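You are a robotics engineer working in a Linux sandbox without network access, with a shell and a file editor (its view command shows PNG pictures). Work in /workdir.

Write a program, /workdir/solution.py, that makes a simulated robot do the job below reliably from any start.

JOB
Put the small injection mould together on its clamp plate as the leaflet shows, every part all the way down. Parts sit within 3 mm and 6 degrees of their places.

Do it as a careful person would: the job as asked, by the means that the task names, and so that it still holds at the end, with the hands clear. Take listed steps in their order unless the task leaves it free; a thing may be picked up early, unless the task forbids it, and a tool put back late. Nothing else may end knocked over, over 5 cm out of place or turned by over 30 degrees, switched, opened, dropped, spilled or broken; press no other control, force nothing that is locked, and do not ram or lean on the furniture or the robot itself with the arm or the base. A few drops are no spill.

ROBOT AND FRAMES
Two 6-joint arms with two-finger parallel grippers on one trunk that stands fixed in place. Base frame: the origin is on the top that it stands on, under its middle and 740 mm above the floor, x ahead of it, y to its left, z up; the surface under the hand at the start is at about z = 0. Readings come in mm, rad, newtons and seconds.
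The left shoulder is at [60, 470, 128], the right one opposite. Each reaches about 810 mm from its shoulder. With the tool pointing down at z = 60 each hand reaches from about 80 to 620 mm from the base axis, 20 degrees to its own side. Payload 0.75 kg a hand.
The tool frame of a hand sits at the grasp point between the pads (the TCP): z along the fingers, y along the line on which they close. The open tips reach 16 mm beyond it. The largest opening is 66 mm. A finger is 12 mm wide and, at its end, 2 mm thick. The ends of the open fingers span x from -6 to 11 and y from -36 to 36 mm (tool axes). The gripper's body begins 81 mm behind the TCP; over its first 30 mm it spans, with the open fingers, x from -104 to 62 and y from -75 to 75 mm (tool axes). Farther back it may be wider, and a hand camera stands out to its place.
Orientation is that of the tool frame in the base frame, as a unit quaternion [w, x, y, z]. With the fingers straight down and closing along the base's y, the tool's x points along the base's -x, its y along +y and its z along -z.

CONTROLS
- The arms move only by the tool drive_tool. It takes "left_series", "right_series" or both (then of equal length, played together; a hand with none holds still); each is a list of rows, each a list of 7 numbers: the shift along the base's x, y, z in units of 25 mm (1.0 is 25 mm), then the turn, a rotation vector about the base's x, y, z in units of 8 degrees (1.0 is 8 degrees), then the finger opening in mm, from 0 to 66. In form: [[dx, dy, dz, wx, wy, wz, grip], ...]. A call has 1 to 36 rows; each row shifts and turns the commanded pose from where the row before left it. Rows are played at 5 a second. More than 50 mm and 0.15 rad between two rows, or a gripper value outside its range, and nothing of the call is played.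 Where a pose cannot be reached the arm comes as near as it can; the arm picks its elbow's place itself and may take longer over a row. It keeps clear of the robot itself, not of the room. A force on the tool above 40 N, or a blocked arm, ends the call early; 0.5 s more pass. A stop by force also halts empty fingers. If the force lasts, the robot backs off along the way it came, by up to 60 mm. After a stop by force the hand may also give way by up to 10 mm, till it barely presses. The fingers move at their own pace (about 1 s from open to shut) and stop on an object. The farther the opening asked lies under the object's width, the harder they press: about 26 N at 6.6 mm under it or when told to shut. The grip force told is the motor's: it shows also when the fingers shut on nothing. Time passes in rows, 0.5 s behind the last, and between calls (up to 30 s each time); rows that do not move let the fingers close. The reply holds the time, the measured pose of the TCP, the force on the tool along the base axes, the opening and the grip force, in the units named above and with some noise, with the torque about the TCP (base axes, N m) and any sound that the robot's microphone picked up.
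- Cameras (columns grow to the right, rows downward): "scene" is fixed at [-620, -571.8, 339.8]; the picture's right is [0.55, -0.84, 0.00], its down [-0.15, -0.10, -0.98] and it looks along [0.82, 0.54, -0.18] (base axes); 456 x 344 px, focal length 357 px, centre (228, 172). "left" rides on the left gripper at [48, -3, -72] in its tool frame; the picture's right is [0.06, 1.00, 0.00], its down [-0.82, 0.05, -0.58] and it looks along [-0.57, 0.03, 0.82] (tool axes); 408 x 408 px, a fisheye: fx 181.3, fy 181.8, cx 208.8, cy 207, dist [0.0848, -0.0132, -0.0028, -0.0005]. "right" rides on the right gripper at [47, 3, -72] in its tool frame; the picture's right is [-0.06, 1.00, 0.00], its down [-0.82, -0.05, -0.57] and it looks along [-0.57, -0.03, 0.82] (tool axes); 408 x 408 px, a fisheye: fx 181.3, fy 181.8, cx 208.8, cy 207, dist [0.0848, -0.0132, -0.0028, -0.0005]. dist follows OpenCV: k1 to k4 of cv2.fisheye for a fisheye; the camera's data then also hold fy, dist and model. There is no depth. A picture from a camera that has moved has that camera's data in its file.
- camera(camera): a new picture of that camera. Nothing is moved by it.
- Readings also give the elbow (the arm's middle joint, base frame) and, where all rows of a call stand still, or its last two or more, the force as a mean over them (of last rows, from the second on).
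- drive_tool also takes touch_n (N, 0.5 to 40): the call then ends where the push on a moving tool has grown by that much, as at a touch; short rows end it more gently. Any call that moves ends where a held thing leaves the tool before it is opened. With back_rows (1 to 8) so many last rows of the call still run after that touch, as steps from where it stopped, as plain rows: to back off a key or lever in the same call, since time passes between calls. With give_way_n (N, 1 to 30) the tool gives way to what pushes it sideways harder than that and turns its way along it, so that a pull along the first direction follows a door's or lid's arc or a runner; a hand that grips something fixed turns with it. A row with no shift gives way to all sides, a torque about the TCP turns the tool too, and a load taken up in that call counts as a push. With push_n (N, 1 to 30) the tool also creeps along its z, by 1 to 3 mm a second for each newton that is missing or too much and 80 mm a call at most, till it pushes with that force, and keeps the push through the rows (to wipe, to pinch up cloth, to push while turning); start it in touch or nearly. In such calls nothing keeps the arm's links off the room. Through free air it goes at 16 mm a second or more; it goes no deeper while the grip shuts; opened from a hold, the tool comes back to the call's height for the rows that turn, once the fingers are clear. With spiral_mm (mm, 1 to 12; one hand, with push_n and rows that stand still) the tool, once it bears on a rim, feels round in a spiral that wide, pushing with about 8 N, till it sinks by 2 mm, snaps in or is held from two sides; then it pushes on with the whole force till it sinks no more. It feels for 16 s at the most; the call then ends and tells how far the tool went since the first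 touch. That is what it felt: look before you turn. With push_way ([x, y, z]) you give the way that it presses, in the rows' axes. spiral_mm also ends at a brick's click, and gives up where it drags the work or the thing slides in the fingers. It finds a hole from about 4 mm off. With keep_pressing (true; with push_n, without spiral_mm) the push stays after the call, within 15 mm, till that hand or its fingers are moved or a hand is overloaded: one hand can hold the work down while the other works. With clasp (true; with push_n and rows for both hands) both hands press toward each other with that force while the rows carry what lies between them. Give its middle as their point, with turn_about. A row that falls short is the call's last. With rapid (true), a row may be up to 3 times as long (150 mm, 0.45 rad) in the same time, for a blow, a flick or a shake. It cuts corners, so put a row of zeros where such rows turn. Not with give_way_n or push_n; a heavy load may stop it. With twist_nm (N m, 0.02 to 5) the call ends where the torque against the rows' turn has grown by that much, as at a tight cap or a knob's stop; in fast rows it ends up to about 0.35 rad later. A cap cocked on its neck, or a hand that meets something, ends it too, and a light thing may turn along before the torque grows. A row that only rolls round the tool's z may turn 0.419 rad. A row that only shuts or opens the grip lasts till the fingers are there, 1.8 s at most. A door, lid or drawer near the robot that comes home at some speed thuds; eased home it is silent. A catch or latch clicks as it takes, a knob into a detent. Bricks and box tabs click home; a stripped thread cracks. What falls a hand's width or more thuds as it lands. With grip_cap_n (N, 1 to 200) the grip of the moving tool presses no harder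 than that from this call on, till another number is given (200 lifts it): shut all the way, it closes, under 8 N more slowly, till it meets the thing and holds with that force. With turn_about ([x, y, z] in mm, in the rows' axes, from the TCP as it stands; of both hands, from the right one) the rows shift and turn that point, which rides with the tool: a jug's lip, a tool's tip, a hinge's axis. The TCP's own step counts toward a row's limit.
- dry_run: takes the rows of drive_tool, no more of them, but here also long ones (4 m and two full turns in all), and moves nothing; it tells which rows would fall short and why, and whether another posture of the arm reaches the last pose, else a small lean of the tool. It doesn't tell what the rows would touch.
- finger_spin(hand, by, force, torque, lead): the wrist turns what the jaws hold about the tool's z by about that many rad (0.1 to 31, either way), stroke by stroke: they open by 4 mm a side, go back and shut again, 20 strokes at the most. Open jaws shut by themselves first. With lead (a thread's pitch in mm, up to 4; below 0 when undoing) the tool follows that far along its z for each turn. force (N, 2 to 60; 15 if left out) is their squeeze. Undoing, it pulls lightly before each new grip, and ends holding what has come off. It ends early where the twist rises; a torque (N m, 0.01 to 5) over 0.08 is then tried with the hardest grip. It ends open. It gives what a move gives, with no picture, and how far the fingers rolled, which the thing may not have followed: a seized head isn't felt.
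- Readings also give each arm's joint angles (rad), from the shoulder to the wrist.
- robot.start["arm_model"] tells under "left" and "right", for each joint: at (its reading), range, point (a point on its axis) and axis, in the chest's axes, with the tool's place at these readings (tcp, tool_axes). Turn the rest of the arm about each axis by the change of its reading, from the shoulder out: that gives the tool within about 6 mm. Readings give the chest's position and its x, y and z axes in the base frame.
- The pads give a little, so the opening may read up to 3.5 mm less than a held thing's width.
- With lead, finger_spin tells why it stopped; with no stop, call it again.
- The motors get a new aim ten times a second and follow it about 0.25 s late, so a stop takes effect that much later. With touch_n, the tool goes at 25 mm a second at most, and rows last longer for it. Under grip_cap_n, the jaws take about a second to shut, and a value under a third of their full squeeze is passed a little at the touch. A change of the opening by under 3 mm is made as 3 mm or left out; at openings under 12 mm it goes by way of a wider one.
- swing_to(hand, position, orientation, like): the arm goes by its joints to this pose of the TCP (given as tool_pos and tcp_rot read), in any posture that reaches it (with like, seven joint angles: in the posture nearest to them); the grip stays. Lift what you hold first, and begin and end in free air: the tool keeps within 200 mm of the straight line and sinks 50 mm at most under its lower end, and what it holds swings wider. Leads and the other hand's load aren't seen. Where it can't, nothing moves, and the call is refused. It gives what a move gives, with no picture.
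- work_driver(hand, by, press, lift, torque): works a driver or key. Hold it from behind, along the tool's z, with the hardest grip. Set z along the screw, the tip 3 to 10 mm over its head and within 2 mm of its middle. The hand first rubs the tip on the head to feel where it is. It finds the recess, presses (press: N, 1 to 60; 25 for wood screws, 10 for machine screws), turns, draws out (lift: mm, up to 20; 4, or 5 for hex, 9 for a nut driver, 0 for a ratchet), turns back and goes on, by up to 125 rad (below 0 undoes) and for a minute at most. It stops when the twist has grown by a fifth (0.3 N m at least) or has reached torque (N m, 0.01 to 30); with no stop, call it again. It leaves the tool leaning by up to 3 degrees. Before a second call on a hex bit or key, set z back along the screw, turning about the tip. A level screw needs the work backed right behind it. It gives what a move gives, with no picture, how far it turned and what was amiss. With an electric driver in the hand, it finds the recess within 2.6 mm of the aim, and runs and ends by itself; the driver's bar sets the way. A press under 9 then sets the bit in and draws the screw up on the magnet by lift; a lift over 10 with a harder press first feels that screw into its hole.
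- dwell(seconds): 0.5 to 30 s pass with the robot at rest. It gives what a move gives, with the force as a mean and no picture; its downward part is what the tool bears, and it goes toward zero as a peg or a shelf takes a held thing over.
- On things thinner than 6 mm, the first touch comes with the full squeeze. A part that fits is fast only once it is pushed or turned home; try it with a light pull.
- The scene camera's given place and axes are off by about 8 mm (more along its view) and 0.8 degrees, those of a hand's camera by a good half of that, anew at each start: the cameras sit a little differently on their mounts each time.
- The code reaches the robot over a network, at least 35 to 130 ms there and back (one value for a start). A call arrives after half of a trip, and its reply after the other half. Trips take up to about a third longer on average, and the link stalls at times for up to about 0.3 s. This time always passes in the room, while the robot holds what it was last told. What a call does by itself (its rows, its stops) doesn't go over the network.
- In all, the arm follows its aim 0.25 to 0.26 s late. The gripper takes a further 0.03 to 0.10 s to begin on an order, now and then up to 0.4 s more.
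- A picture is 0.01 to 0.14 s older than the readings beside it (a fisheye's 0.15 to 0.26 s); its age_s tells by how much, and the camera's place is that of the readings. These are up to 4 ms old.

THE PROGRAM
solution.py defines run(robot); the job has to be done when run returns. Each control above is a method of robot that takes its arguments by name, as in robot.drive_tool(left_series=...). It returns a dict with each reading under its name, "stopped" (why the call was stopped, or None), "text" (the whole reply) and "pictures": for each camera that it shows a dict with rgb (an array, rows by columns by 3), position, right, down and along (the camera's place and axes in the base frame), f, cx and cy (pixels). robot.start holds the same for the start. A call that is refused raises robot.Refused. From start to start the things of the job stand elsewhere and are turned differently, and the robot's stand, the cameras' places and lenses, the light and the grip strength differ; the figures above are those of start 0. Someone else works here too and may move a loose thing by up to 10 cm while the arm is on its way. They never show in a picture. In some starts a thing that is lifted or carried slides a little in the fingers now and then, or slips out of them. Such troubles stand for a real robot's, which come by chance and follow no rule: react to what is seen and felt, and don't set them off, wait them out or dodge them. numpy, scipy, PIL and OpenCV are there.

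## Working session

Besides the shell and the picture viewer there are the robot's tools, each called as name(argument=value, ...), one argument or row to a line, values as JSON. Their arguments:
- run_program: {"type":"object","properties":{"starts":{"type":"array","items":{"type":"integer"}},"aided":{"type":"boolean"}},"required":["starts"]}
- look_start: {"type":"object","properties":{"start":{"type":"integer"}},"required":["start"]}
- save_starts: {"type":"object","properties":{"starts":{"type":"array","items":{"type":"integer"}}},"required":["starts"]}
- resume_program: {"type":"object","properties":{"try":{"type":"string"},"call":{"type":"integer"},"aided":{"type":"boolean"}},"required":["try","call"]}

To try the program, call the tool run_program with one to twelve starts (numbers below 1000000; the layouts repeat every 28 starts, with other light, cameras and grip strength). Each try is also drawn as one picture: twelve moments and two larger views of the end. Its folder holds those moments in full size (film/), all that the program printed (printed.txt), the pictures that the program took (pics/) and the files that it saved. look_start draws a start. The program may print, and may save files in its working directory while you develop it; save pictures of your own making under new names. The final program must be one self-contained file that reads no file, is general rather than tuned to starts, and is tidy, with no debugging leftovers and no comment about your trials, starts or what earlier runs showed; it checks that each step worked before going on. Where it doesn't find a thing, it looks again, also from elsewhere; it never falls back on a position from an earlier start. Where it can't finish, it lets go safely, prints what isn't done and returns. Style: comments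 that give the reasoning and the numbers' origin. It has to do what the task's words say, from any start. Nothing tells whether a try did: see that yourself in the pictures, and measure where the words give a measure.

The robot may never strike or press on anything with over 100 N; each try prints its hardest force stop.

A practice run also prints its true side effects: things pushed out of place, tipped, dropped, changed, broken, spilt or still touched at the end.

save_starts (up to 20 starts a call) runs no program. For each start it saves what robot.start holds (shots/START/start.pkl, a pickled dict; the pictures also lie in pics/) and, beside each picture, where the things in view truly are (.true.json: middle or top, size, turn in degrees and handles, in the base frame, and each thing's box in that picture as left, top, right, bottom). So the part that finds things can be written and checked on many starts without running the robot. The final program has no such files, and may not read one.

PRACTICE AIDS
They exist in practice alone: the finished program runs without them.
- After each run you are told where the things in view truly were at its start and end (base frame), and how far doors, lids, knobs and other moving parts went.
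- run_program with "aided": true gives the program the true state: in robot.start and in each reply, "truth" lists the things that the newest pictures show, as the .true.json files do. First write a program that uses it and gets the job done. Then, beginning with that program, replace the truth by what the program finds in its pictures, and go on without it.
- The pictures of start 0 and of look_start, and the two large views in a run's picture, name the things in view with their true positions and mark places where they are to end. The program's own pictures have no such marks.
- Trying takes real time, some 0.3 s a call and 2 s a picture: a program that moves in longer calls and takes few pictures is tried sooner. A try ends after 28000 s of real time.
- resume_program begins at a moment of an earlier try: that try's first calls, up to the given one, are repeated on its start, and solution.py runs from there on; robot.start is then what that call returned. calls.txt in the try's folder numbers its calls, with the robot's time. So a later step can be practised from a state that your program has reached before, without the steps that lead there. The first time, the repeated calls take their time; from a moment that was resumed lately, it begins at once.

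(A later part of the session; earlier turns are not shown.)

```bash
cd /workdir && cat src/p3*.py src/p4*.py
```

```text
# ---------------------------------------------------------------------------------------------
# Pictures
# ---------------------------------------------------------------------------------------------

STEEP = 0.69  # things are measured only within 46 degrees of straight down (its cosine)


def ramp(value, zero, one):
    return np.clip((value - zero) / (one - zero), 0, 1)


def camera_pose(data):
    u, _, v = np.linalg.svd(np.array([data["right"], data["down"], data["along"]]).T)
    return pose(u @ v, data["position"])


class Picture:
    """One picture of a hand's fisheye camera."""
    LENS = 208  # px from the centre to the rim of the lens's circle, less its blurred edge

    def __init__(self, data):
        self.rgb = data["rgb"].astype(np.float32)
        self.focal = np.array([data["f"], data["fy"]])
        self.centre = np.array([data["cx"], data["cy"]])
        self.distortion = np.r_[np.array(data["dist"])[::-1], 1]
        rows, columns = np.indices(self.rgb.shape[:2])
        self.lens = np.hypot(columns - self.centre[0], rows - self.centre[1]) < self.LENS
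        self.lens[:3] = self.lens[-3:] = self.lens[:, :3] = self.lens[:, -3:] = False
        self.free = self.lens
        self.colours = None

    def project(self, points):
        off_axis = np.hypot(points[..., 0], points[..., 1]) + 1e-9
        angle = np.arctan2(off_axis, points[..., 2])
        bent = angle * np.polyval(self.distortion, np.minimum(angle ** 2, 2.5))
        return points[..., :2] * (bent / off_axis)[..., None] * self.focal + self.centre

    def rays(self, pixels):
        m = (pixels - self.centre) / self.focal
        angle = bent = norm(m, axis=1) + 1e-9
        for _ in range(6):
            angle = bent / np.polyval(self.distortion, angle ** 2)
        return np.c_[m * (np.sin(angle) / bent)[:, None], np.cos(angle)]

    @staticmethod
    def at(image, pixels):
        """The image's values at these pixels; its border stands for all that lies outside."""
        k = np.clip(np.rint(pixels).astype(int), 0, np.array(image.shape[1::-1]) - 1)
        return image[k[..., 1], k[..., 0]]

    def mask_fingers(self, mount, gap):
        """Leave out what the fingers cover: all between their edges and the picture's rim."""
        cover = np.zeros(self.lens.shape, np.uint8)
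        corners = [(-30, 7, -70), *FINGER_INNER[::-1], *FINGER_OUTER, (24, 22, -40), (24, 70, -40),
                   (40, 70, -80), (20, 15, -90)]
        chain = np.vstack([np.linspace(a, b, 8) for a, b in zip(corners, corners[1:])])
        for side in -1, 1:
            pixels = self.project(apply(inverse(mount), on_finger(chain, gap, side)))
            cv2.fillPoly(cover, [np.rint(pixels).astype(np.int32)], 1)
        self.free = self.lens & (cv2.dilate(cover, np.ones((7, 7), np.uint8)) == 0)

    def classify(self, table):
        """How much each pixel looks like each colour, from 0 to 1. Colours are taken as log
        ratios to the table's, which cancels the camera's gain and cast."""
        r, g, b = np.moveaxis(np.log(cv2.GaussianBlur(self.rgb, (0, 0), 0.8) + 8) - table, 2, 0)
        warm, green = r - b, g - (r + b) / 2
        neutral = ramp(warm, 0.15, 0.28) * ramp(warm, 0.85, 0.65)
        self.colours = {
            "table": ramp(np.abs(warm), 0.26, 0.14) * ramp(g, -0.95, -0.7),
            "grey": neutral * ramp(g, -1.35, -1.1),
            "white": neutral * ramp(g, -0.25, 0.0),
            "black": ramp(g, -0.65, -0.95) * ramp(np.abs(warm - 0.25), 0.5, 0.3),
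            "blue": ramp(warm, -0.2, -0.4),
            "red": ramp(warm, 0.7, 1.0) * ramp(green, -0.25, -0.4),
            "yellow": ramp(warm, 0.8, 1.1) * ramp(green, 0.05, 0.2),
            "copper": ramp(warm, 0.5, 0.75) * ramp(np.abs(green + 0.08), 0.3, 0.18)}

    def table_colour(self, camera):
        """The log colour of the table, which fills most of the ground between the arms."""
        ground = np.array(list(itertools.product(range(40, 240, 5), range(-380, 380, 5), [0])))
        pixels = self.project(apply(inverse(camera), ground))
        logs = np.log(self.at(self.rgb, pixels)[self.at(self.free, pixels)] + 8)
        bluish = logs[:, 2] - logs[:, 0]
        return np.median(logs[np.abs(bluish - np.percentile(bluish, 70)) < 0.06], axis=0)

    def patch(self, colour, camera, height):
        """The points at this height that show the colour, as far as they are seen from above."""
        pixels = np.argwhere((self.colours[colour] > 0.5) & self.free)[:, ::-1]
        rays = self.rays(pixels) @ camera[:3, :3].T
        rays = rays[rays[:, 2] < -STEEP]
        return camera[:3, 3] + rays * (height - camera[2, 3]) / rays[:, 2:]

    def find_edges(self, pixels, normals, reach):
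        """The strongest edge within reach of each pixel, nearer ones preferred: how far along
        the normal it lies, its strength, and whether the picture gets lighter across it."""
        steps = np.arange(-reach - 1, reach + 1.25, 0.5)
        profile = 0
        for aside in -1, 0, 1:
            middle = pixels + aside * normals[:, ::-1] * (-1, 1)
            m = (middle[:, None] + steps[:, None] * normals[:, None]).astype(np.float32)
            profile = profile + cv2.remap(self.rgb, m[..., 0], m[..., 1], cv2.INTER_CUBIC) / 3
        change, steps = profile[:, 2:] - profile[:, :-2], steps[1:-1]
        slope = norm(change, axis=2)
        peak = (slope[:, 1:-1] >= slope[:, 2:]) & (slope[:, 1:-1] > slope[:, :-2])
        score = (slope * np.exp(-0.85 * (steps / reach) ** 2))[:, 1:-1] * peak
        i, k = np.arange(len(pixels)), score.argmax(1) + 1
        before, top, after = slope[i, k - 1], slope[i, k], slope[i, k + 1]
        vertex = 0.25 * (before - after) / np.minimum(before - 2 * top + after, -1e-6)
        found = peak[i, k - 1]
        return (steps[k] + vertex) * found, top * found, np.sign(change[i, k].sum(1))


def search(picture, camera, shape, floor=0.0):
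    """Where the shape may stand upright at that height: (score, pose), the best first.
    A place scores by the shape's colour inside its silhouette and the table's around it."""
    length, width, height = shape.outline
    colour, eye = picture.colours[shape.colour], camera[:3, 3]
    if shape.round:
        a = np.arange(16) * np.pi / 8
        normals = np.c_[np.cos(a), np.sin(a)]
        border = normals * length / 2
        inner = np.vstack([border * k for k in ((0.65, 0.85) if shape in (RING, BUSH) else (0.4, 0.75))])
    else:
        u, v = np.linspace(-0.42, 0.42, 7) * length, np.linspace(-0.38, 0.38, 5) * width
        border = np.array([(x, s * width / 2) for s in (-1, 1) for x in u]
                          + [(s * length / 2, y) for s in (-1, 1) for y in v])
        normals = np.repeat([(0, -1), (0, 1), (-1, 0), (1, 0)], (7, 7, 5, 5), axis=0)
        inner = np.array(list(itertools.product(u, v)))

    def score(places, margin):
        c, s = np.cos(places[:, 2:]), np.sin(places[:, 2:])

        def turned(p):
            return np.stack([c * p[:, 0] - s * p[:, 1], s * p[:, 0] + c * p[:, 1]], -1)

        def mean(image, xy, z):
            points = np.dstack([xy, floor + z + 0 * xy[..., 0]])
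            pixels = picture.project(apply(inverse(camera), points))
            seen = picture.at(picture.free, pixels)
            # What can't be seen counts a little against a place.
            return (picture.at(image, pixels) * seen).sum(1) / (seen.sum(1) + 0.3 * (~seen).sum(1))

        middle, out = places[:, None, :2], turned(normals)
        edge = middle + turned(border)
        # The silhouette runs along the foot of the sides that face the camera, else along the top.
        level = np.where(((eye[:2] - edge) * out).sum(2) > 0, shape.foot, height)
        inside = (mean(colour, middle + turned(inner), height)
                  + mean(colour, edge - margin * out, level)) / 2
        around = mean((picture.colours["table"] + 1 - colour) / 2, edge + (margin + 1) * out, level)
        return inside * around ** 2

    seeds = picture.patch(shape.colour, camera, floor + height)[:, :2]
    if shape is RING:
        seeds = np.vstack([seeds + (20, 0), seeds - (0, 20)])
    grid = min(12, width / 4, length / 4)
    seeds = np.unique(np.rint(seeds / grid), axis=0) * grid
    seeds = seeds[on_table(seeds)]
    yaws = [0.0] if shape.round else np.arange(18) * 10 * DEG
    places = np.array([(x, y, yaw) for x, y in seeds for yaw in yaws]).reshape(-1, 3)
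    if not len(places):
        return []
    scores = np.concatenate([score(p, 0.7 * grid)
                             for p in np.array_split(places, len(places) // 2000 + 1)])
    moves = np.array(list(itertools.product((0, -1, 1), (0, -1, 1), (0, -1, 1)[:len(yaws)])))
    found = []
    while len(found) < 4 and scores.max() > 0.1:
        best = places[scores.argmax()]
        scores[norm(places[:, :2] - best[:2], axis=1) < 0.75 * min(length, width)] = 0
        for size in 0.7, 0.5, 0.35, 0.25, 0.15, 0.1:
            near = best + moves * size * (grid, grid, 10 * DEG)
            weights = np.exp(40 * score(near, max(2, size * grid)))
            best = weights @ near / weights.sum()
        found.append((score(best[None], 3)[0], flat(*best, floor)))
    return sorted(found, key=lambda f: -f[0])


def on_table(xy):
    """Within an arm's reach of the middle, and off the post and the arms' feet."""
    feet = norm(np.c_[xy[:, 0] - 60, np.abs(xy[:, 1]) - 470], axis=1)
    return ((xy[:, 0] > -220) & (xy[:, 0] < 480) & (np.abs(xy[:, 1]) < 560)
            & (norm(xy, axis=1) > 50) & (feet > 85))


def in_view(picture, shape, place, others):
    """The edge points that nothing hides of a shape at this place in the camera's frame: the
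    points, their pixels and normals in the picture, whether they belong to the main body, and
    which share they are of what would show with nothing in the way."""
    eye = inverse(place)[:3, 3]
    points, directions, main = shape.edges(eye, min(max(1.0, norm(eye) / 70), shape.radius / 4))
    ahead = apply(place, points)
    pixels = picture.project(ahead)
    along = picture.project(ahead + 0.1 * directions @ place[:3, :3].T) - pixels
    length = norm(along, axis=1) + 1e-9
    normals = along[:, ::-1] * (-1, 1) / length[:, None]
    # An edge that points at the camera has no usable direction.
    front = length > 0.025 * picture.focal[0] / norm(ahead, axis=1)
    if isinstance(shape, Fingers):
        keep = front & picture.at(picture.lens, pixels)
        return points[keep], pixels[keep], normals[keep], main[keep], keep.mean()
    front &= ~shape.hides(eye, points, -0.15)
    keep = front & picture.at(picture.free, pixels)
    for other, camera, grown in others:
        keep &= ~other.hides(camera[:3, 3], apply(camera, ahead), grown)
    share = (keep & main).sum() / max(1, (front & main).sum())
    points, pixels, normals, main = points[keep], pixels[keep], normals[keep], main[keep]
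    # Blur merges edges that run within 3.5 px of each other: only a silhouette counts there.
    apart = pixels[None] - pixels[:, None]
    across = np.abs((apart * normals[:, None]).sum(2))
    crowded = ((across > 0.2) & (across < 3.5) & (np.abs(normals @ normals.T) > 0.9)
               & ((apart ** 2).sum(2) - across ** 2 < 2.0) & (main[None] >= main[:, None]))
    beside = [shape.hides(eye, eye + 999 * picture.rays(pixels + s * normals) @ place[:3, :3], 0)
              for s in (-0.5, 0.5)]
    keep = ~crowded.any(1) | (beside[0] != beside[1])
    return points[keep], pixels[keep], normals[keep], main[keep], share


class Fit:
    """A shape's pose in the camera's frame, drawn onto the picture's edges from a first guess.

    info, pull: the Gauss-Newton terms of the edges alone, for a twist of the fitted pose.
    seen: how many edge points lie in view, share: which part of the outline that is.
    support: the part of them that has an edge, in the direction of motion where that is least.
    """

    def __init__(self, picture, shape, guess, expected, covariance, others, reaches):
        self.pose, self.support, self.seen, self.share = guess, 0.0, 0, 0.0
        # Blur makes dark areas a fraction of a pixel smaller; that is the seventh unknown.
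        prior = np.zeros((7, 7))
        prior[:6, :6], prior[6, 6] = np.linalg.inv(covariance), 1 / 0.25 ** 2
        for reach in reaches:
            points, pixels, normals, main, self.share = in_view(picture, shape, self.pose, others)
            self.seen = len(points)
            if self.seen < 12:
                return
            offset, strength, lighter = picture.find_edges(pixels, normals, reach)
            ahead = apply(self.pose, points)
            moved = [picture.project(ahead + 0.01 * axis) for axis in self.pose[:3, :3].T]
            slide = np.stack([((m - pixels) * normals).sum(1) / 0.01 for m in moved], axis=1)
            rows = np.c_[slide, np.cross(points, slide), lighter]
            # Edges scatter by 0.3 px, and neighbours err alike: one in eight is independent.
            clear = ramp(strength, 4, 14) * np.where(main, 1, 0.5) / 8 / 0.3 ** 2
            astray, step = np.r_[to_twist(inverse(expected) @ self.pose), 0], np.zeros(7)
            for scale in reach / np.array([2, 3, 4, 4]):
                weight = clear / (1 + ((offset - rows @ step) / scale) ** 2) ** 2
                info, pull = rows.T @ (rows * weight[:, None]), rows.T @ (weight * offset)
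                step = np.linalg.solve(info + prior, pull - prior @ astray)
            self.pose = self.pose @ from_twist(step[:6])
        blur = info[:6, 6] / (info[6, 6] + prior[6, 6])
        self.info = info[:6, :6] - np.outer(blur, info[6, :6])
        self.pull = pull[:6] - blur * pull[6] - self.info @ step[:6]
        hit = (np.abs(offset - rows @ step) < 0.9) & (strength > 6)
        planar = rows[:, [0, 1] if shape.round else [0, 1, 5]] * np.where(main, 1, 0.4)[:, None]
        whole = planar.T @ planar
        whole += 0.01 * np.diag(np.diag(whole) + 1e-6)
        self.support = np.linalg.eigvals(
            np.linalg.solve(whole, planar[hit].T @ planar[hit])).real.min()

# ---------------------------------------------------------------------------------------------
# What is known: one Kalman filter over the poses of all things and the errors of both arms
# ---------------------------------------------------------------------------------------------

ON_TABLE = spread(0.0, 0.15, 0.001, 0.0)  # how exactly a thing lies flat on what bears it
ANYWHERE = spread(40.0, 0.0, 0.0, 0.5)


class Body:
    """A pose in the frame of a parent: a body, a hand, or the table if there is none."""

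    def __init__(self, world, shape, local=None, parent=None, covariance=np.zeros((6, 6))):
        self.world, self.shape, self.slot = world, shape, world.enrol(self, 6)
        self.put(local, parent, covariance)
        self.lost, self.support = local is None, 0.0

    def put(self, local, parent, covariance):
        self.local, self.parent, self.lost = local, parent, False
        self.world.covariance[self.slot] = self.world.covariance[:, self.slot] = 0
        self.loosen(covariance)

    def loosen(self, covariance):
        self.world.covariance[self.slot, self.slot] += covariance

    def known(self):
        return self.local is not None and (not isinstance(self.parent, Body) or self.parent.known())

    def pose(self):
        return self.parent.pose() @ self.local if self.parent else self.local

    def motion(self):
        """How the body moves, as a twist in the base frame, with each of the filter's states."""
        m = self.parent.motion() if self.parent else np.zeros((6, len(self.world.covariance)))
        m[:, self.slot] = adjoint(self.pose())
        return m

    def correct(self, change):
        if self.local is not None:
            self.local = self.local @ from_twist(change)


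class Hand:
    """Where a hand truly is. Each joint is off its reading by a fixed angle and by a small
    one that changes with posture and load; the camera sits a little off its nominal mount."""
    FIXED, VARYING = np.array([1.3, 1.2, 1.2, 2.5, 2.5, 2.5]) * DEG, 0.005

    def __init__(self, world, name, q, camera):
        self.world, self.name, self.q = world, name, q
        self.slot, self.errors, self.q_seen = world.enrol(self, 12), np.zeros(12), q
        world.covariance[self.slot, self.slot] = np.diag(np.r_[self.FIXED, [self.VARYING] * 6] ** 2)
        self.nominal_mount = inverse(forward(name, q)[0]) @ camera
        self.camera = Body(world, None, self.nominal_mount, self, spread(3.5, 5.5, 0.008, 0.008))
        self.fingers = Body(world, None, np.eye(4), self)
        self.table = self.picture = None

    def load(self):
        return next((b for b in self.world.bodies if b.parent is self), None)

    def offset(self):
        return self.errors[:6] + self.errors[6:]

    def pose(self, q=None):
        return forward(self.name, (self.q if q is None else q) + self.offset())[0]

    def joints_for(self, tool):
        """The readings at which the tool truly has this pose; None beyond reach."""
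        q = backward(self.name, tool)
        return None if q is None else q - self.offset()

    def motion(self):
        m = np.zeros((6, len(self.world.covariance)))
        m[:, self.slot] = np.tile(forward(self.name, self.q + self.offset())[1], 2)
        return m

    def correct(self, change):
        self.errors += change

    def loosen(self):
        slot = slice(self.slot.start, self.slot.start + 6)
        self.world.covariance[slot, slot] += np.diag(self.FIXED / 2) ** 2

    def forget(self, kept):
        """Let the varying errors fade: kept is their correlation with what they were."""
        slot = slice(self.slot.start + 6, self.slot.stop)
        self.errors[6:] *= kept
        self.world.covariance[slot] *= kept
        self.world.covariance[:, slot] *= kept
        self.world.covariance[slot, slot] += np.eye(6) * self.VARYING ** 2 * (1 - kept ** 2)


class World:
    def __init__(self):
        self.covariance, self.members = np.zeros((0, 0)), []
        self.mould, self.block = Body(self, Mould()), Body(self, BLOCK)
        loose = [Body(self, s) for s in (CORE, CAVITY, EJECTOR, RING, SPACER, SPACER, INSERT, INSERT)]
        pocketed = [Body(self, shape, place, self.block, spread(0.6, 0.2, 0.02, 0.01))
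                    for shape, places in POCKETS.items() for place in places]
        self.bodies = [self.mould, self.block] + loose + pocketed

    def enrol(self, member, size):
        start = len(self.covariance)
        self.covariance = np.pad(self.covariance, (0, size))
        self.members.append(member)
        return slice(start, start + size)

    def relative(self, hand, body):
        """The body's pose in the camera's frame, and how its twist follows the states."""
        t = body.pose()
        return (inverse(hand.camera.pose()) @ t,
                adjoint(inverse(t)) @ (body.motion() - hand.camera.motion()))

    def doubt(self, hand, body, axes=2):
        """By how many mm the body may be off its expected place in the camera's frame."""
        rows = self.relative(hand, body)[1][:axes]
        return np.sqrt(np.trace(rows @ self.covariance @ rows.T))

    def update(self, hand, body, fit):
        """An iterated Kalman update with a fitted pose. That is trusted to 0.1 mm at best, and
        less where edges are missing, since the rest may then be the wrong ones."""
        floor = spread(0.1, 0.15, 0.0012, 0.001) * (1 + 8 * ramp(fit.support, 0.9, 0.4)) ** 2
        soften = np.linalg.inv(np.eye(6) + fit.info @ floor)
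        info, pull, total = soften @ fit.info, soften @ fit.pull, np.zeros(len(self.covariance))
        for _ in range(3):
            expected, rows = self.relative(hand, body)
            cross = self.covariance @ rows.T
            gain = cross @ np.linalg.inv(np.eye(6) + info @ rows @ cross)
            change = gain @ (info @ (to_twist(inverse(expected) @ fit.pose) + rows @ total) + pull) - total
            for member in self.members:
                member.correct(change[member.slot])
            total += change
        self.covariance -= gain @ info @ cross.T
        self.covariance = (self.covariance + self.covariance.T) / 2
        body.lost, body.support = False, fit.support

    def fit(self, hand, picture, body, slack=0.0, guess=None, reach=None):
        """Fit a body's edges, from its expected pose or a guess; slack widens the prior.
        The fit's surprise is its distance from the expected pose in standard deviations."""
        expected, rows = self.relative(hand, body)
        covariance = rows @ self.covariance @ rows.T + spread(0.3, 0.3, 0.004, 0.004)
        if reach is None:
            doubt = np.sqrt(np.trace(covariance[:3, :3])) * picture.focal[0] / norm(expected[:3, 3])
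            reach = min(14, 2.5 + 1.5 * doubt)
        reaches = [r for r in (14, 10, 7, 5, 3.5) if r < reach] + [2.5, 2.0]
        fit = Fit(picture, body.shape, expected if guess is None else guess, expected,
                  4 * covariance + slack, self.in_front(hand, body), [reach] + reaches)
        astray = to_twist(inverse(expected) @ fit.pose)
        if body.shape.round:
            astray[5] = 0
        fit.surprise = np.sqrt(astray @ np.linalg.solve(covariance, astray))
        return fit

    def fit_widely(self, hand, picture, body, tries, slack=0.0, guess=None):
        """The best supported of many fits that begin at poses drawn from what is to be expected.
        A guess from the colour search fixes the bearing and the yaw, but not distance and tilt."""
        expected, rows = self.relative(hand, body)
        doubt = rows @ self.covariance @ rows.T + slack
        if guess is None:
            best, guess = self.fit(hand, picture, body, slack), expected
        else:
            best, ray = self.fit(hand, picture, body, slack, guess, 4), inverse(guess)[:3, 3]
            info = np.diag([0, 0, 0, 0, 0, 1 / 0.02 ** 2])
            info[:3, :3] = (np.eye(3) - np.outer(ray, ray) / (ray @ ray)) / 1.5 ** 2
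            doubt = np.linalg.solve(np.eye(6) + doubt @ info, doubt)
        if best.seen < 12 and not np.any(slack):
            return best
        # The direction of the greatest doubt is stepped through evenly, the others are drawn.
        draws = np.random.default_rng(0).normal(size=(tries, 6))
        draws[:, -1] = sorted(np.linspace(-1, 1, tries) * tries ** 0.2, key=abs)
        variances, axes = np.linalg.eigh(doubt)
        for x in draws * np.sqrt(np.abs(variances)) @ axes.T:
            if best.support > 0.92:
                break
            fit = self.fit(hand, picture, body, slack, guess @ from_twist(1.3 * x), 4)
            best = max(best, fit, key=lambda f: f.support * f.seen ** 0.25)
        return best

    def in_front(self, hand, body):
        """What may hide a body: each shape, the camera in its frame, and a margin."""
        camera, others = hand.camera.pose(), []

        def cone(b):
            ray = apply(b.pose(), Z * b.shape.height / 2) - camera[:3, 3]
            size = np.hypot(b.shape.radius, b.shape.height / 2)
            return ray / norm(ray), np.arcsin(min(1, size / norm(ray)))

        for b in self.bodies if body in self.bodies else ():
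            if b is not body and b.known() and not b.lost:
                (ray, angle), (other_ray, other_angle) = cone(body), cone(b)
                if ray @ other_ray > np.cos(angle + other_angle):
                    others.append((b.shape, inverse(b.pose()) @ camera, 0.4 if b is body.parent else 1.0))
        return others

    def share_from(self, hand, q, body):
        """How much of a body's outline the hand's camera would see from these joints."""
        kept, hand.q = hand.q, q
        hand.picture.mask_fingers(hand.camera.local, hand.gap)
        share = in_view(hand.picture, body.shape, self.relative(hand, body)[0], self.in_front(hand, body))[4]
        hand.q = kept
        return share

    def see(self, hand, data, gap):
        """Take in a picture. Returns the bodies that it confirms."""
        picture = hand.picture = Picture(data)
        q = backward(hand.name, camera_pose(data) @ inverse(hand.nominal_mount))
        hand.q = q + np.rint((hand.q - q) / (2 * np.pi)) * 2 * np.pi
        # Gravity does the same to the arm at any angle of the waist, and nearly so of the last joint.
        hand.forget(np.exp(-norm((hand.q - hand.q_seen) * (0.5, 1.5, 1.5, 1, 1, 0.3)) ** 2 - 0.005))
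        hand.q_seen = hand.q
        if not hand.load() and gap > OPEN - 2:
            self.see_fingers(hand, picture, gap)
        picture.mask_fingers(hand.camera.local, gap)
        if hand.table is None:
            hand.table = picture.table_colour(hand.camera.pose())
        picture.classify(hand.table)
        seen = []
        # The big things come first: they settle where the camera is, so that small ones, which
        # have twins, are not mistaken for each other.
        for body in sorted(self.bodies, key=lambda b: (b.parent is not hand, -b.shape.radius)):
            if body.known() and self.doubt(hand, body) > 8 > body.shape.radius - 30:
                continue
            if (body.known() and self.follow(hand, picture, body)
                    or body.lost and body.parent is None and self.discover(hand, picture, body, seen)):
                seen.append(body)
        return seen

    def see_fingers(self, hand, picture, gap):
        """Settle how the camera sits on the hand. That doesn't change, so one clear view does."""
        if hand.fingers.shape is None:
            hand.fingers.shape = Fingers(gap)
            fit = max((self.fit(hand, picture, hand.fingers, guess=guess, reach=3.5)
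                       for guess in hand.fingers.shape.guesses(picture, hand.nominal_mount)),
                      key=lambda f: f.support)
            if fit.support > 0.84:
                self.update(hand, hand.fingers, fit)
            else:
                hand.fingers.shape = None

    def follow(self, hand, picture, body):
        """Confirm a body where it is expected; if it should show well but doesn't, it is lost."""
        if isinstance(body.parent, Hand) and body.parent is not hand:
            return False
        ray = body.pose()[:3, 3] - hand.camera.pose()[:3, 3]
        if body.parent is not hand and -ray[2] < STEEP * norm(ray):
            return False
        fit = self.fit_widely(hand, picture, body, 6 if self.doubt(hand, body, 3) < 4 else 40)
        if fit.seen < (16 if fit.share > 0.25 else 70):
            return False
        if fit.support > 0.8 and 4.5 < fit.surprise < 9:
            # This is the thing all right, so it was nudged or the arm sags more than thought.
            body.loosen(spread(1.0, 0.3, 0.003, 0.015))
            hand.forget(0.5)
            fit = self.fit(hand, picture, body, guess=fit.pose, reach=2.5)
        if fit.support > 0.5 and fit.surprise < (6 if fit.support > 0.8 else 4.5):
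            self.update(hand, body, fit)
            return True
        if fit.share > 0.6 and body.parent is None:
            body.lost = True
        return False

    def discover(self, hand, picture, body, seen):
        """Search the picture for a thing that stands on the table, not yet seen or moved."""
        camera = hand.camera.pose()
        taken = [b for b in self.bodies if b.known() and body not in (b, b.parent) and b.parent is not hand
                 and (b in seen or b.shape is body.shape and not b.lost)]
        if body is self.mould:
            # The mould is known by any of its plates. Those on top have no table round them.
            places = [place @ shift(*-at) for plate, at in body.shape.parts[::-1] if plate.radius > 50
                      for score, place in search(picture, camera, plate, at[2]) if score > (0.15 if at[2] else 0.5)]
        else:
            places = [place for score, place in search(picture, camera, body.shape) if score > 0.5]
        for place in places:
            if any(norm(place[:2, 3] - b.pose()[:2, 3]) < (20 if b in seen else 35) for b in taken):
                continue
            before, other_way = body.local, place @ flat(0, 0, np.pi)
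            if before is not None and abs(wrap(yaw_of(place) - yaw_of(before))) > np.pi / 2:
                place = other_way
            elif before is None and body is self.block:
                springs = picture.patch("blue", inverse(place) @ camera, 38)[:, :2]
                springs = springs[(np.abs(springs) < (62, 16)).all(1)]
                if len(springs) < 10:
                    continue
                place = place if springs[:, 0].mean() < 0 else other_way
            guess = inverse(camera) @ place
            if before is not None and norm(place[:2, 3] - before[:2, 3]) < 50:
                fit = self.fit_widely(hand, picture, body, 16, guess=guess)
                if fit.support > 0.55 and fit.surprise < 4.5:
                    self.update(hand, body, fit)
                    return True
            body.put(place, None, ON_TABLE + ANYWHERE)
            fit = self.fit_widely(hand, picture, body, 16, guess=guess)
            if fit.support > 0.85 and fit.surprise > 4.5 and body.shape.radius > 50:
                # A plate that fits this well does lie flat: it is the hand that was misjudged.
                hand.loosen()
                fit = self.fit(hand, picture, body, guess=fit.pose, reach=2.5)
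            if fit.support > 0.55 and fit.share > 0.6 and fit.surprise < 4.5:
                self.update(hand, body, fit)
                return True
            body.put(before, None, ON_TABLE + spread(2, 0, 0, 0.03))
            body.lost = True
        return False
```

```bash
cd /workdir && cat src/p5*.py src/p6*.py
```

```text
# ---------------------------------------------------------------------------------------------
# Moving an arm
# ---------------------------------------------------------------------------------------------

class Failed(Exception):
    """A step did not work out."""


# The joints' ranges from the arm model, less a margin; the elbow stays 0.3 rad off straight.
LOWEST = np.array([-2.9, -1.72, 0.5, -2.8, 0.35, -2.9])
HIGHEST = np.array([2.9, 1.15, 3.0, 2.8, 2.13, 2.9])
SHOULDER, ELBOW = 1, 2
HEAVY = np.isin(range(6), (SHOULDER, ELBOW))
TOUCH = 20  # N: friction that turns about changes the force's reading by up to 16 N
GIVE = np.array([0, 1 / 265e3, 1 / 227e3, 0, 0, 0])  # rad for each N mm, measured by pressing


class Arm(Hand):
    """Moves by joints, since friction acts joint by joint: each trails its aim by a lag that
    depends on the way it turns, and stands still while the aim lies between the two lags."""

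    def __init__(self, robot, world, name):
        self.robot, self.name = robot, name
        self.read(robot.start)
        super().__init__(world, name, self.q, camera_pose(robot.start["pictures"][name]))
        self.aim, self.synced, self.grip = self.q.copy(), False, OPEN
        # The lags as measured, with no overhang; they are relearned as the arm moves.
        self.lag = np.array([[-3, 0, -3, -3, -3, -3], [3, 12, 13, 3, 5, 3]]) / 1000

    def read(self, reply):
        side = -SIDE[self.name]
        q = np.delete(reply[self.name + "_joint angles"], 2) * (side, 1, 1, side, 1, side)
        # The angles are rounded to 1 mrad, the tool's place to 0.1 mm: both together are finer.
        tool, twists = forward(self.name, q)
        rows = (adjoint(shift(*-tool[:3, 3])) @ twists)[:3]
        miss = reply[self.name + "_tool_pos"] - tool[:3, 3]
        self.q = q + rows.T @ np.linalg.solve(rows @ rows.T + 170 ** 2 * np.eye(3), miss)
        self.gap = reply[self.name + "_finger_gap"]

    def lags(self, q):
        """Reading less aim for each joint, as it turns up and as it turns down. The shoulder's
        two grow by 6 and 33 mrad for each 300 mm that the arm's weight hangs out."""
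        overhang = UPPER_ARM * np.sin(q[1] + CRANK) + 0.6 * FOREARM * np.sin(q[1] + q[2])
        return self.lag + np.outer([0.006, 0.033], np.eye(6)[SHOULDER]) * overhang / 300

    def reaches(self, tool, margin=0.0):
        """The readings for this pose of the tool, or None if the joints can't get there."""
        q = self.joints_for(tool)
        return q if q is not None and np.all((q > LOWEST + margin) & (q < HIGHEST - margin)) else None

    def play(self, aims, **options):
        """One row for each aim and one at rest. Returns whether all were played in full."""
        steps = [self.aim]
        for aim in aims:
            # A jump across the lags can make a row too long.
            a, b = forward(self.name, steps[-1])[0], forward(self.name, aim)[0]
            n = max(norm(b[:3, 3] - a[:3, 3]) / 46, norm(rotvec(a[:3, :3].T @ b[:3, :3])) / 0.14)
            steps.extend(np.linspace(steps[-1], aim, int(n) + 2)[1:])
        tools = [forward(self.name, q)[0] for q in steps + steps[-1:]]
        rows = [[*(b[:3, 3] - a[:3, 3]) / 25, *rotvec(b[:3, :3] @ a[:3, :3].T) / (8 * DEG), self.grip]
                for a, b in zip(tools, tools[1:])]
        for series in np.array_split(rows, (len(rows) + 35) // 36):
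            reply = self.robot.drive_tool(**{self.name + "_series": series.tolist()}, **options)
            self.read(reply)
            if reply["stopped"] or "out of reach" in reply["text"] or "short" in reply["text"]:
                self.aim, self.synced = self.q.copy(), False  # the robot now aims about where it is
                self.sync()
                return False
        self.aim = steps[-1].copy()
        return True

    def sync(self):
        """Rows count from the robot's own aim, which is not told; a swing sets it outright."""
        aim, side = self.q - self.lags(self.q).mean(0), -SIDE[self.name]
        tool = forward(self.name, aim)[0]
        try:
            self.read(self.robot.swing_to(
                hand=self.name, position=tool[:3, 3].tolist(),
                like=np.insert(aim * (side, 1, 1, side, 1, side), 2, 0).tolist(),
                orientation=np.roll(Rotation.from_matrix(tool[:3, :3]).as_quat(), 1).tolist()))
        except self.robot.Refused:
            return
        self.aim, self.synced = aim, True

    def move(self, path, pace=30.0, touch=False):
        """Follow joint waypoints at so many mm a row, easing in and out, with the lags added.
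        With touch, something may be in the way. Returns whether it got through."""
        path = np.vstack([self.q, path])
        tools = [forward(self.name, q)[0] for q in path]
        # A turn of 0.1 rad counts as 30 mm, which keeps both within a row's limits.
        lengths = [max(norm(b[:3, 3] - a[:3, 3]), 300 * np.abs(q - p).max(),
                       300 * norm(rotvec(a[:3, :3].T @ b[:3, :3]))) + 1e-6
                   for a, b, p, q in zip(tools, tools[1:], path, path[1:])]
        ends = np.r_[0, np.cumsum(lengths)]
        n = int(ends[-1] / pace) + 3
        speed = np.minimum(1, np.minimum(np.arange(n) + 0.5, n - 0.5 - np.arange(n)) / 2.5)
        along = np.r_[0, np.cumsum(speed)] / speed.sum() * ends[-1]
        points = np.array([np.interp(along, ends, column) for column in path.T]).T
        aims, lag, way = [], self.resting_lag(), np.zeros(6)
        for point, ahead in zip(points[1:], [*points[4:], *points[-1:].repeat(3, axis=0)]):
            # A joint takes up its slack only for a way that is worth it.
            step = ahead - (points[len(aims)])
            way = np.where(np.abs(step) > 0.003, np.sign(step), way)
            lag = np.select([way > 0, way < 0], self.lags(point), lag)
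            aims.append(point - lag)
        if touch:
            return self.play(aims, touch_n=TOUCH)
        if not self.play(aims):
            return False
        if self.synced:
            # A load shifts both lags alike; the rest is friction, on the side that was tried.
            way *= np.abs(points[-1] - points[0]) > 0.008
            surprise = np.select([way > 0, way < 0], self.q - self.aim - self.lags(self.q), 0)
            self.lag += surprise * (0.25 + 0.25 * np.array([way > 0, way < 0]))
        return True

    def resting_lag(self):
        """For a joint that is to stand: well inside its two lags, where nothing shakes it loose."""
        low, high = self.lags(self.q)
        inset, lag = np.minimum((high - low) / 2, 0.008), self.q - self.aim
        return np.clip(lag, low + inset, high - inset)

    def nudge(self, change):
        """Turn waist and wrist by small angles. A joint that sticks breaks loose by a jump of
        several mrad, but shaken with a fading swing it lands within 1 or 2 mrad."""
        shaken, before = change != 0, self.q
        aim = self.q + change - np.where(shaken, self.lag.mean(0), self.resting_lag())
        swing = np.array([8, 0, 0, 15, 22, 15]) / 1000 * shaken
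        if self.play([aim + swing * k for k in (1.2, -1.1, 0.9, -0.75, 0.6, -0.45, 0.3, -0.15, 0)]):
            self.lag += 0.6 * shaken * (self.q - self.aim - self.lag.mean(0))
            # A heavy joint that crept was not resting between its lags: they lie that way.
            self.lag += 1.2 * HEAVY * (self.q - before)

    def line(self, tool, start=None):
        """Waypoints on the straight line to a pose, as far as it lies within reach."""
        start = self.pose() if start is None else start
        twist = to_twist(inverse(start) @ tool)
        path = []
        for part in np.linspace(0, 1, int(norm(twist[:3]) / 10) + 2)[1:]:
            q = self.reaches(start @ from_twist(twist * part), -0.04)
            if q is not None:
                path.append(q)
        if not path:
            raise Failed("a pose is out of reach")
        return path

        self.grip = float(np.clip(opening, 0, OPEN))
        self.play([self.aim])

    def press(self, stages):
        """Press straight down. Each stage has a force, and a radius in mm by which waist and wrist
        circle meanwhile; it lasts for as long as the hand gets any deeper. Shoulder and elbow are
        wound up like springs by the torque that the force takes. A mere shift of the aim would
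        let them give way, and so tilt the hand and drag it sideways."""
        start, depth = self.pose(), 0.0
        radius = norm((start[:3, 3] - shoulder_of(self.name))[:2])
        for force, sway in stages:
            angles = np.arange(14 if sway else 1) * np.pi / 4
            circle = sway * (np.outer(np.cos(angles), np.eye(6)[0]) / radius
                             + np.outer(np.sin(angles), np.eye(6)[4]) / HAND)
            circle[-3:] *= np.linspace(0.75, 0.25, len(circle[-3:]))[:, None]
            for _ in range(4):
                q = self.joints_for(shift(z=-depth) @ start)
                aim = (q - self.rates(shift(*PAD)) * GIVE * force
                       - np.where(HEAVY, self.lags(q)[0], self.lags(q).mean(0)))
                self.play([*np.linspace(self.aim, aim, 5)[1:], *(aim + circle), aim])
                before, depth = depth, start[2, 3] - self.pose()[2, 3]
                note("   press", force, sway, depth)
                if depth < before + 0.6:
                    break
        self.sync()

    def look(self):
        """Take a picture. Returns the bodies that it confirms."""
        return self.world.see(self, self.robot.camera(camera=self.name)["pictures"][self.name], self.gap)

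    def correction(self, carried, goal, lever, still=(ELBOW,)):
        """How to bring a frame that rides on the tool to a goal while some joints stay still:
        the change of the joints, how high the frame is over the goal, and the miss sideways
        that is left if the shoulder alone turns."""
        tool, twists = forward(self.name, self.q + self.offset())
        now = tool @ carried
        # A tilt of 3 degrees is given for 1 mm; a turn counts by the lever of the outermost hole.
        weights = np.array([1, 1, 1, 20, 20, lever])
        rows = weights[:, None] * (adjoint(inverse(now)) @ twists)
        miss = weights * to_twist(inverse(now) @ goal)
        left = miss - rows[:, SHOULDER] * miss[2] / rows[2, SHOULDER]
        rows[:, still] = 0
        change = np.linalg.solve(rows.T @ rows + np.eye(6), rows.T @ miss)
        return change, -miss[2], norm(left[[0, 1, 5]])

    def rates(self, carried):
        """How fast a frame that rides on the tool rises with each joint."""
        tool, twists = forward(self.name, self.q + self.offset())
        return (adjoint(shift(*-(tool @ carried)[:3, 3])) @ twists)[2]

    def sunk(self, carried, depth):
        """The path that lowers a frame on the tool by turning the shoulder alone."""
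        return [self.q - np.eye(6)[SHOULDER] * depth / self.rates(carried)[SHOULDER]]

    def line_up(self, carried, goal, lever, tolerance):
        """Stop about 6 mm over a goal, where a turn of the shoulder alone leads to it. Shoulder
        and elbow land up to 4 mm off, so the last is done by waist and wrist. Returns the miss."""
        tool = goal @ inverse(carried)
        q = self.reaches(tool, -0.04)
        if q is None:
            raise Failed("a pose is out of reach")
        radius = norm((goal[:3, 3] - shoulder_of(self.name))[:2])
        q[SHOULDER] -= 7 / radius
        for _ in range(5):
            change, height, miss = self.correction(carried, goal, lever)
            lean = norm(rotvec(self.pose(self.q + change)[:3, :3].T @ tool[:3, :3]))
            if miss > 8 or lean > 1.0 * DEG or height > 20:
                self.move(self.line(self.pose(q)), 10)
            elif not 2.5 < height < 13:
                self.move(self.sunk(carried, height - 7), 4)
            else:
                break
        for attempt in range(6):
            # The waist's long lever makes it coarse: it is left alone once it is near.
            near = attempt and abs(self.correction(carried, goal, lever)[0][0]) * radius < 1.5
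            change, _, miss = self.correction(carried, goal, lever, (0, ELBOW) if near else (ELBOW,))
            change[SHOULDER] = 0
            if miss < tolerance and np.abs(change[3:5]).max() < 0.014:
                break
            self.nudge(change * (np.abs(change) * (radius, 0, 0, 200, 200, max(lever, 20)) > tolerance / 3))
        return self.correction(carried, goal, lever)[2]


# ---------------------------------------------------------------------------------------------
# Planning: how to hold a part, and how to get from here to there
# ---------------------------------------------------------------------------------------------

TRAVEL = 135.0  # the height of the lowest point under way: the finished mould is 118 mm tall


def gripper_points(gap):
    """Points on the gripper in tool axes, and the room that each should have: the fingers are
    placed by sight to about 2 mm, while the body's place and size are known less well."""
    d = np.r_[0:40:3, 40:98:6][:, None]
    finger = np.vstack([np.hstack([x, y, 16 - d]) for x in (-1 - 0.37 * d, 4 - 0.08 * d, 9 + 0.2 * d)
                        for y in (0.1 * d, 3 + 0.44 * d)])
    body = grid(np.linspace(-104, 62, 18), np.linspace(-75, 75, 16), (-81, -111, -150))
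    body = body[(body[:, 2] == -81) | (np.abs(body[:, 1]) == 75) | (np.abs(body[:, 0] + 21) > 82)]
    # The camera, taken as a box 28 mm wide and 20 deep behind its lens.
    camera = grid(*[np.linspace(-14, 14, 5)] * 2, (0, -20)) @ turn(-35 * DEG * Y).T + (48, 0, -72)
    points = np.vstack([on_finger(finger, gap, 1), on_finger(finger, gap, -1), body, camera])
    return points, np.r_[np.tile(2.5 + d[:, 0] / 30, 12), [10] * len(body), [5] * len(camera)]


def distance_to_post(points):
    """The post of the scene camera's mast: a foot, and a pole that leans back."""
    foot, top = np.array([0, 0, 60.0]), np.array([-110, 0, 560.0])
    along = np.clip((points - foot) @ (top - foot) / norm(top - foot) ** 2, 0, 1)
    pole = norm(points - foot - along[:, None] * (top - foot), axis=1) - 22
    return np.minimum(pole, np.maximum(norm(points[:, :2], axis=1) - 47, points[:, 2] - 62))


def lack_of_room(world, tool, points, room, ignored=()):
    """By how many mm the gripper's points, at worst, have less room than they should."""
    points = apply(tool, points)
    lack = (room - distance_to_post(points)).max()
    for body in world.bodies:
        if body.known() and body not in ignored and not isinstance(body.parent, Hand):
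            local = apply(inverse(body.pose()), points)
            near = (local[:, 2] < body.shape.height + 15) & (norm(local[:, :2], axis=1) < body.shape.radius + 15)
            if near.any():
                lack = max(lack, (room[near] - body.shape.distance(local[near])).max())
    return max(0.0, lack)


def past_the_work(points):
    """How far points reach into the back of the table, where the leaflet may stand: its foot is
    280 mm or more ahead, and it leans back by 0.7 mm for each mm of its 265 mm height."""
    return np.max(points[:, 0] - 270 - 0.7 * points[:, 2], where=points[:, 2] < 280, initial=0)


def envelope(arm):
    """Points on the gripper and under its load, and the room that each should have under way."""
    points, room = gripper_points(arm.gap)
    if arm.load():
        length, width, _ = arm.load().shape.outline
        underside = grid(np.linspace(-0.5, 0.5, 13) * length, np.linspace(-0.5, 0.5, 5) * width, [0])
        points, room = np.vstack([points, apply(arm.load().local, underside)]), np.r_[room, [10] * len(underside)]
    return points, room + 4


def vantage(arm, q, body, slant=None):
    """Joints from which a body shows past the fingers and their load: q with the waist and the
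    last joint turned, which leaves the arm's sag as it is. To tell the body's height, the view
    has to slant: by so many mm aside for each mm down."""
    points, room = envelope(arm)
    radius = norm((arm.pose(q)[:3, 3] - shoulder_of(arm.name))[:2])

    def lack(joints):
        tool = arm.pose(joints)
        return lack_of_room(arm.world, tool, points, room) + past_the_work(apply(tool, points)) / 15

    best = np.inf, q
    moves = grid(range(-160, 161, 20), (0, -30, 30, -60, 60, -90, 90) if arm.load() else (0,))
    for effort, aside, roll in sorted((abs(a) / 50 + abs(r) / 20, a, r) for a, r in moves):
        there = q + np.array([aside / radius, 0, 0, 0, 0, roll * DEG])
        ray = apply(body.pose(), Z * body.shape.height / 2) - (arm.pose(there) @ arm.camera.local)[:3, 3]
        tangent = norm(ray[:2]) / -ray[2]
        cost = effort + (15 * abs(tangent - slant) if slant else 0)
        if cost < best[0] and tangent < 1 and abs(there[5]) < HIGHEST[5]:
            cost += max(lack(q + (there - q) * part) for part in (0.33, 0.67, 1))
            if cost < best[0]:
                cost += 30 * ramp(arm.world.share_from(arm, there, body), 0.55, 0.0)
                best = min(best, (cost, there), key=lambda option: option[0])
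    return best[1]


def route(arm, goal):
    """Joint waypoints to a goal: straight there if that is clear, else by way of open space."""
    points, room = envelope(arm)
    side, ways = SIDE[arm.name], [[]]
    for x, y, z in (200, 250, 200), (200, 150, 230), (230, 300, 260), (120, 260, 220):
        via = arm.reaches(pose(hand_down(-side * 70 * DEG), (x, side * y, z)))
        if via is not None:
            ways += [[via], [np.r_[via[:5], arm.q[5]], np.r_[via[:5], goal[5]]]]
    best = np.inf, None
    for way in ways:
        corners = [arm.q, *way, goal]
        path = np.vstack([np.linspace(a, b, int(np.abs(b - a).max() / 0.06) + 2)[1:]
                          for a, b in zip(corners, corners[1:])])
        lack = 0
        for q in path[1:-1]:
            tool = arm.pose(q)
            lack += (lack_of_room(arm.world, tool, points, room) + max(0, 112 - apply(tool, points)[:, 2].min())
                     + past_the_work(apply(tool, points)) / 100)
        if lack == 0:
            return path
        best = min(best, (lack + 0.3 * len(path), path), key=lambda b: b[0])
    return best[1]


def holding(shape, yaw, pitch):
    """The tool's pose in the frame of a part that it holds."""
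    height = GRIPS[shape][1] + 4 + 3 * abs(pitch)
    # Held in its very middle, the ejector plate would bring the camera down on a pillar.
    return pose(hand_down(yaw, pitch), Z * height) @ shift(*-PAD) @ shift(-6 if shape is EJECTOR else 0)


def stand_cost(arm, place, shape, grip, opening, rise, ignored):
    """What speaks against holding a part at a place with this grip, and raising it from there."""
    tool = place @ grip
    low, high = arm.reaches(tool, 0.02), arm.reaches(shift(z=rise) @ tool, 0.02)
    if low is None or high is None or norm(low - high, np.inf) > 1.2:
        return np.inf
    points, room = gripper_points(opening)
    lack = max(lack_of_room(arm.world, tool, points, room, ignored),
               (room - distance_to_post(apply(shift(z=rise) @ tool, points))).max(),
               (room - apply(tool, points)[:, 2])[room > 4].max())
    wrist = tool[:3, 3] - HAND * tool[:3, 2] - shoulder_of(arm.name)
    awkward = (0.15 * low[5] ** 2 + 0.5 * low[3] ** 2 + 3 * ramp(high[ELBOW], 0.85, 0.5)
               + 3 * ramp(norm(wrist[:2]), 180, 60) + 3 * ramp(norm((tool[:3, 3] - shoulder_of(arm.name))[:2]), 160, 80))
    return awkward + lack + 0.5 * lack ** 2 + past_the_work(apply(tool, points)) / 30


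def free_spots(world, body, near):
    """Poses on the table where a part has room all round, the nearest to a point first."""
    spots = grid(range(0, 261, 20), range(-340, 341, 20), [0])
    room = np.minimum(distance_to_post(spots) - 40, 300 - spots[:, 0])
    for other in world.bodies:
        if other.known() and other is not body and not isinstance(other.parent, Hand):
            room = np.minimum(room, other.shape.distance(apply(inverse(other.pose()), spots)))
    cost = norm(spots[:, :2] - near, axis=1) + 8 * np.maximum(0, body.shape.radius + 30 - room)
    return [flat(x, y, yaw_of(body.pose())) for x, y, _ in spots[np.argsort(cost)]]


def best_plan(arm, body, here, seat):
    """The cheapest way for an arm to take a part from here to a seat: its cost, the tool's pose
    in the part's frame at picking, and in the seat's frame at placing. Both have the same pitch."""
    shape = body.shape
    yaws = np.arange(24) * 15 * DEG if shape.round else (0, np.pi)
    width = GRIPS[shape][0]
    best = np.inf, None, None
    for pitch in np.array([0, 8, -8, 16, -16, 24, -24, 32, 40]) * DEG:
        base = (pitch / (14 * DEG)) ** 2
        if base > best[0]:
            break
        grips = [holding(shape, yaw, pitch) for yaw in yaws]
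        picks = [stand_cost(arm, here, shape, g, min(OPEN, width + 16), TRAVEL - here[2, 3], [body]) for g in grips]
        places = [stand_cost(arm, seat, shape, g, min(OPEN, width + 9), OVER - seat[2, 3], [body]) for g in grips]
        for (i, pick), (k, place) in itertools.product(enumerate(picks), enumerate(places)):
            turned = abs(wrap(yaw_of(seat) + yaws[k] - yaw_of(here) - yaws[i]))
            cost = base + pick + place + turned * (0.2 if shape.round else 1.5)
            if cost < best[0]:
                best = cost, grips[i], grips[k]
    return best
```

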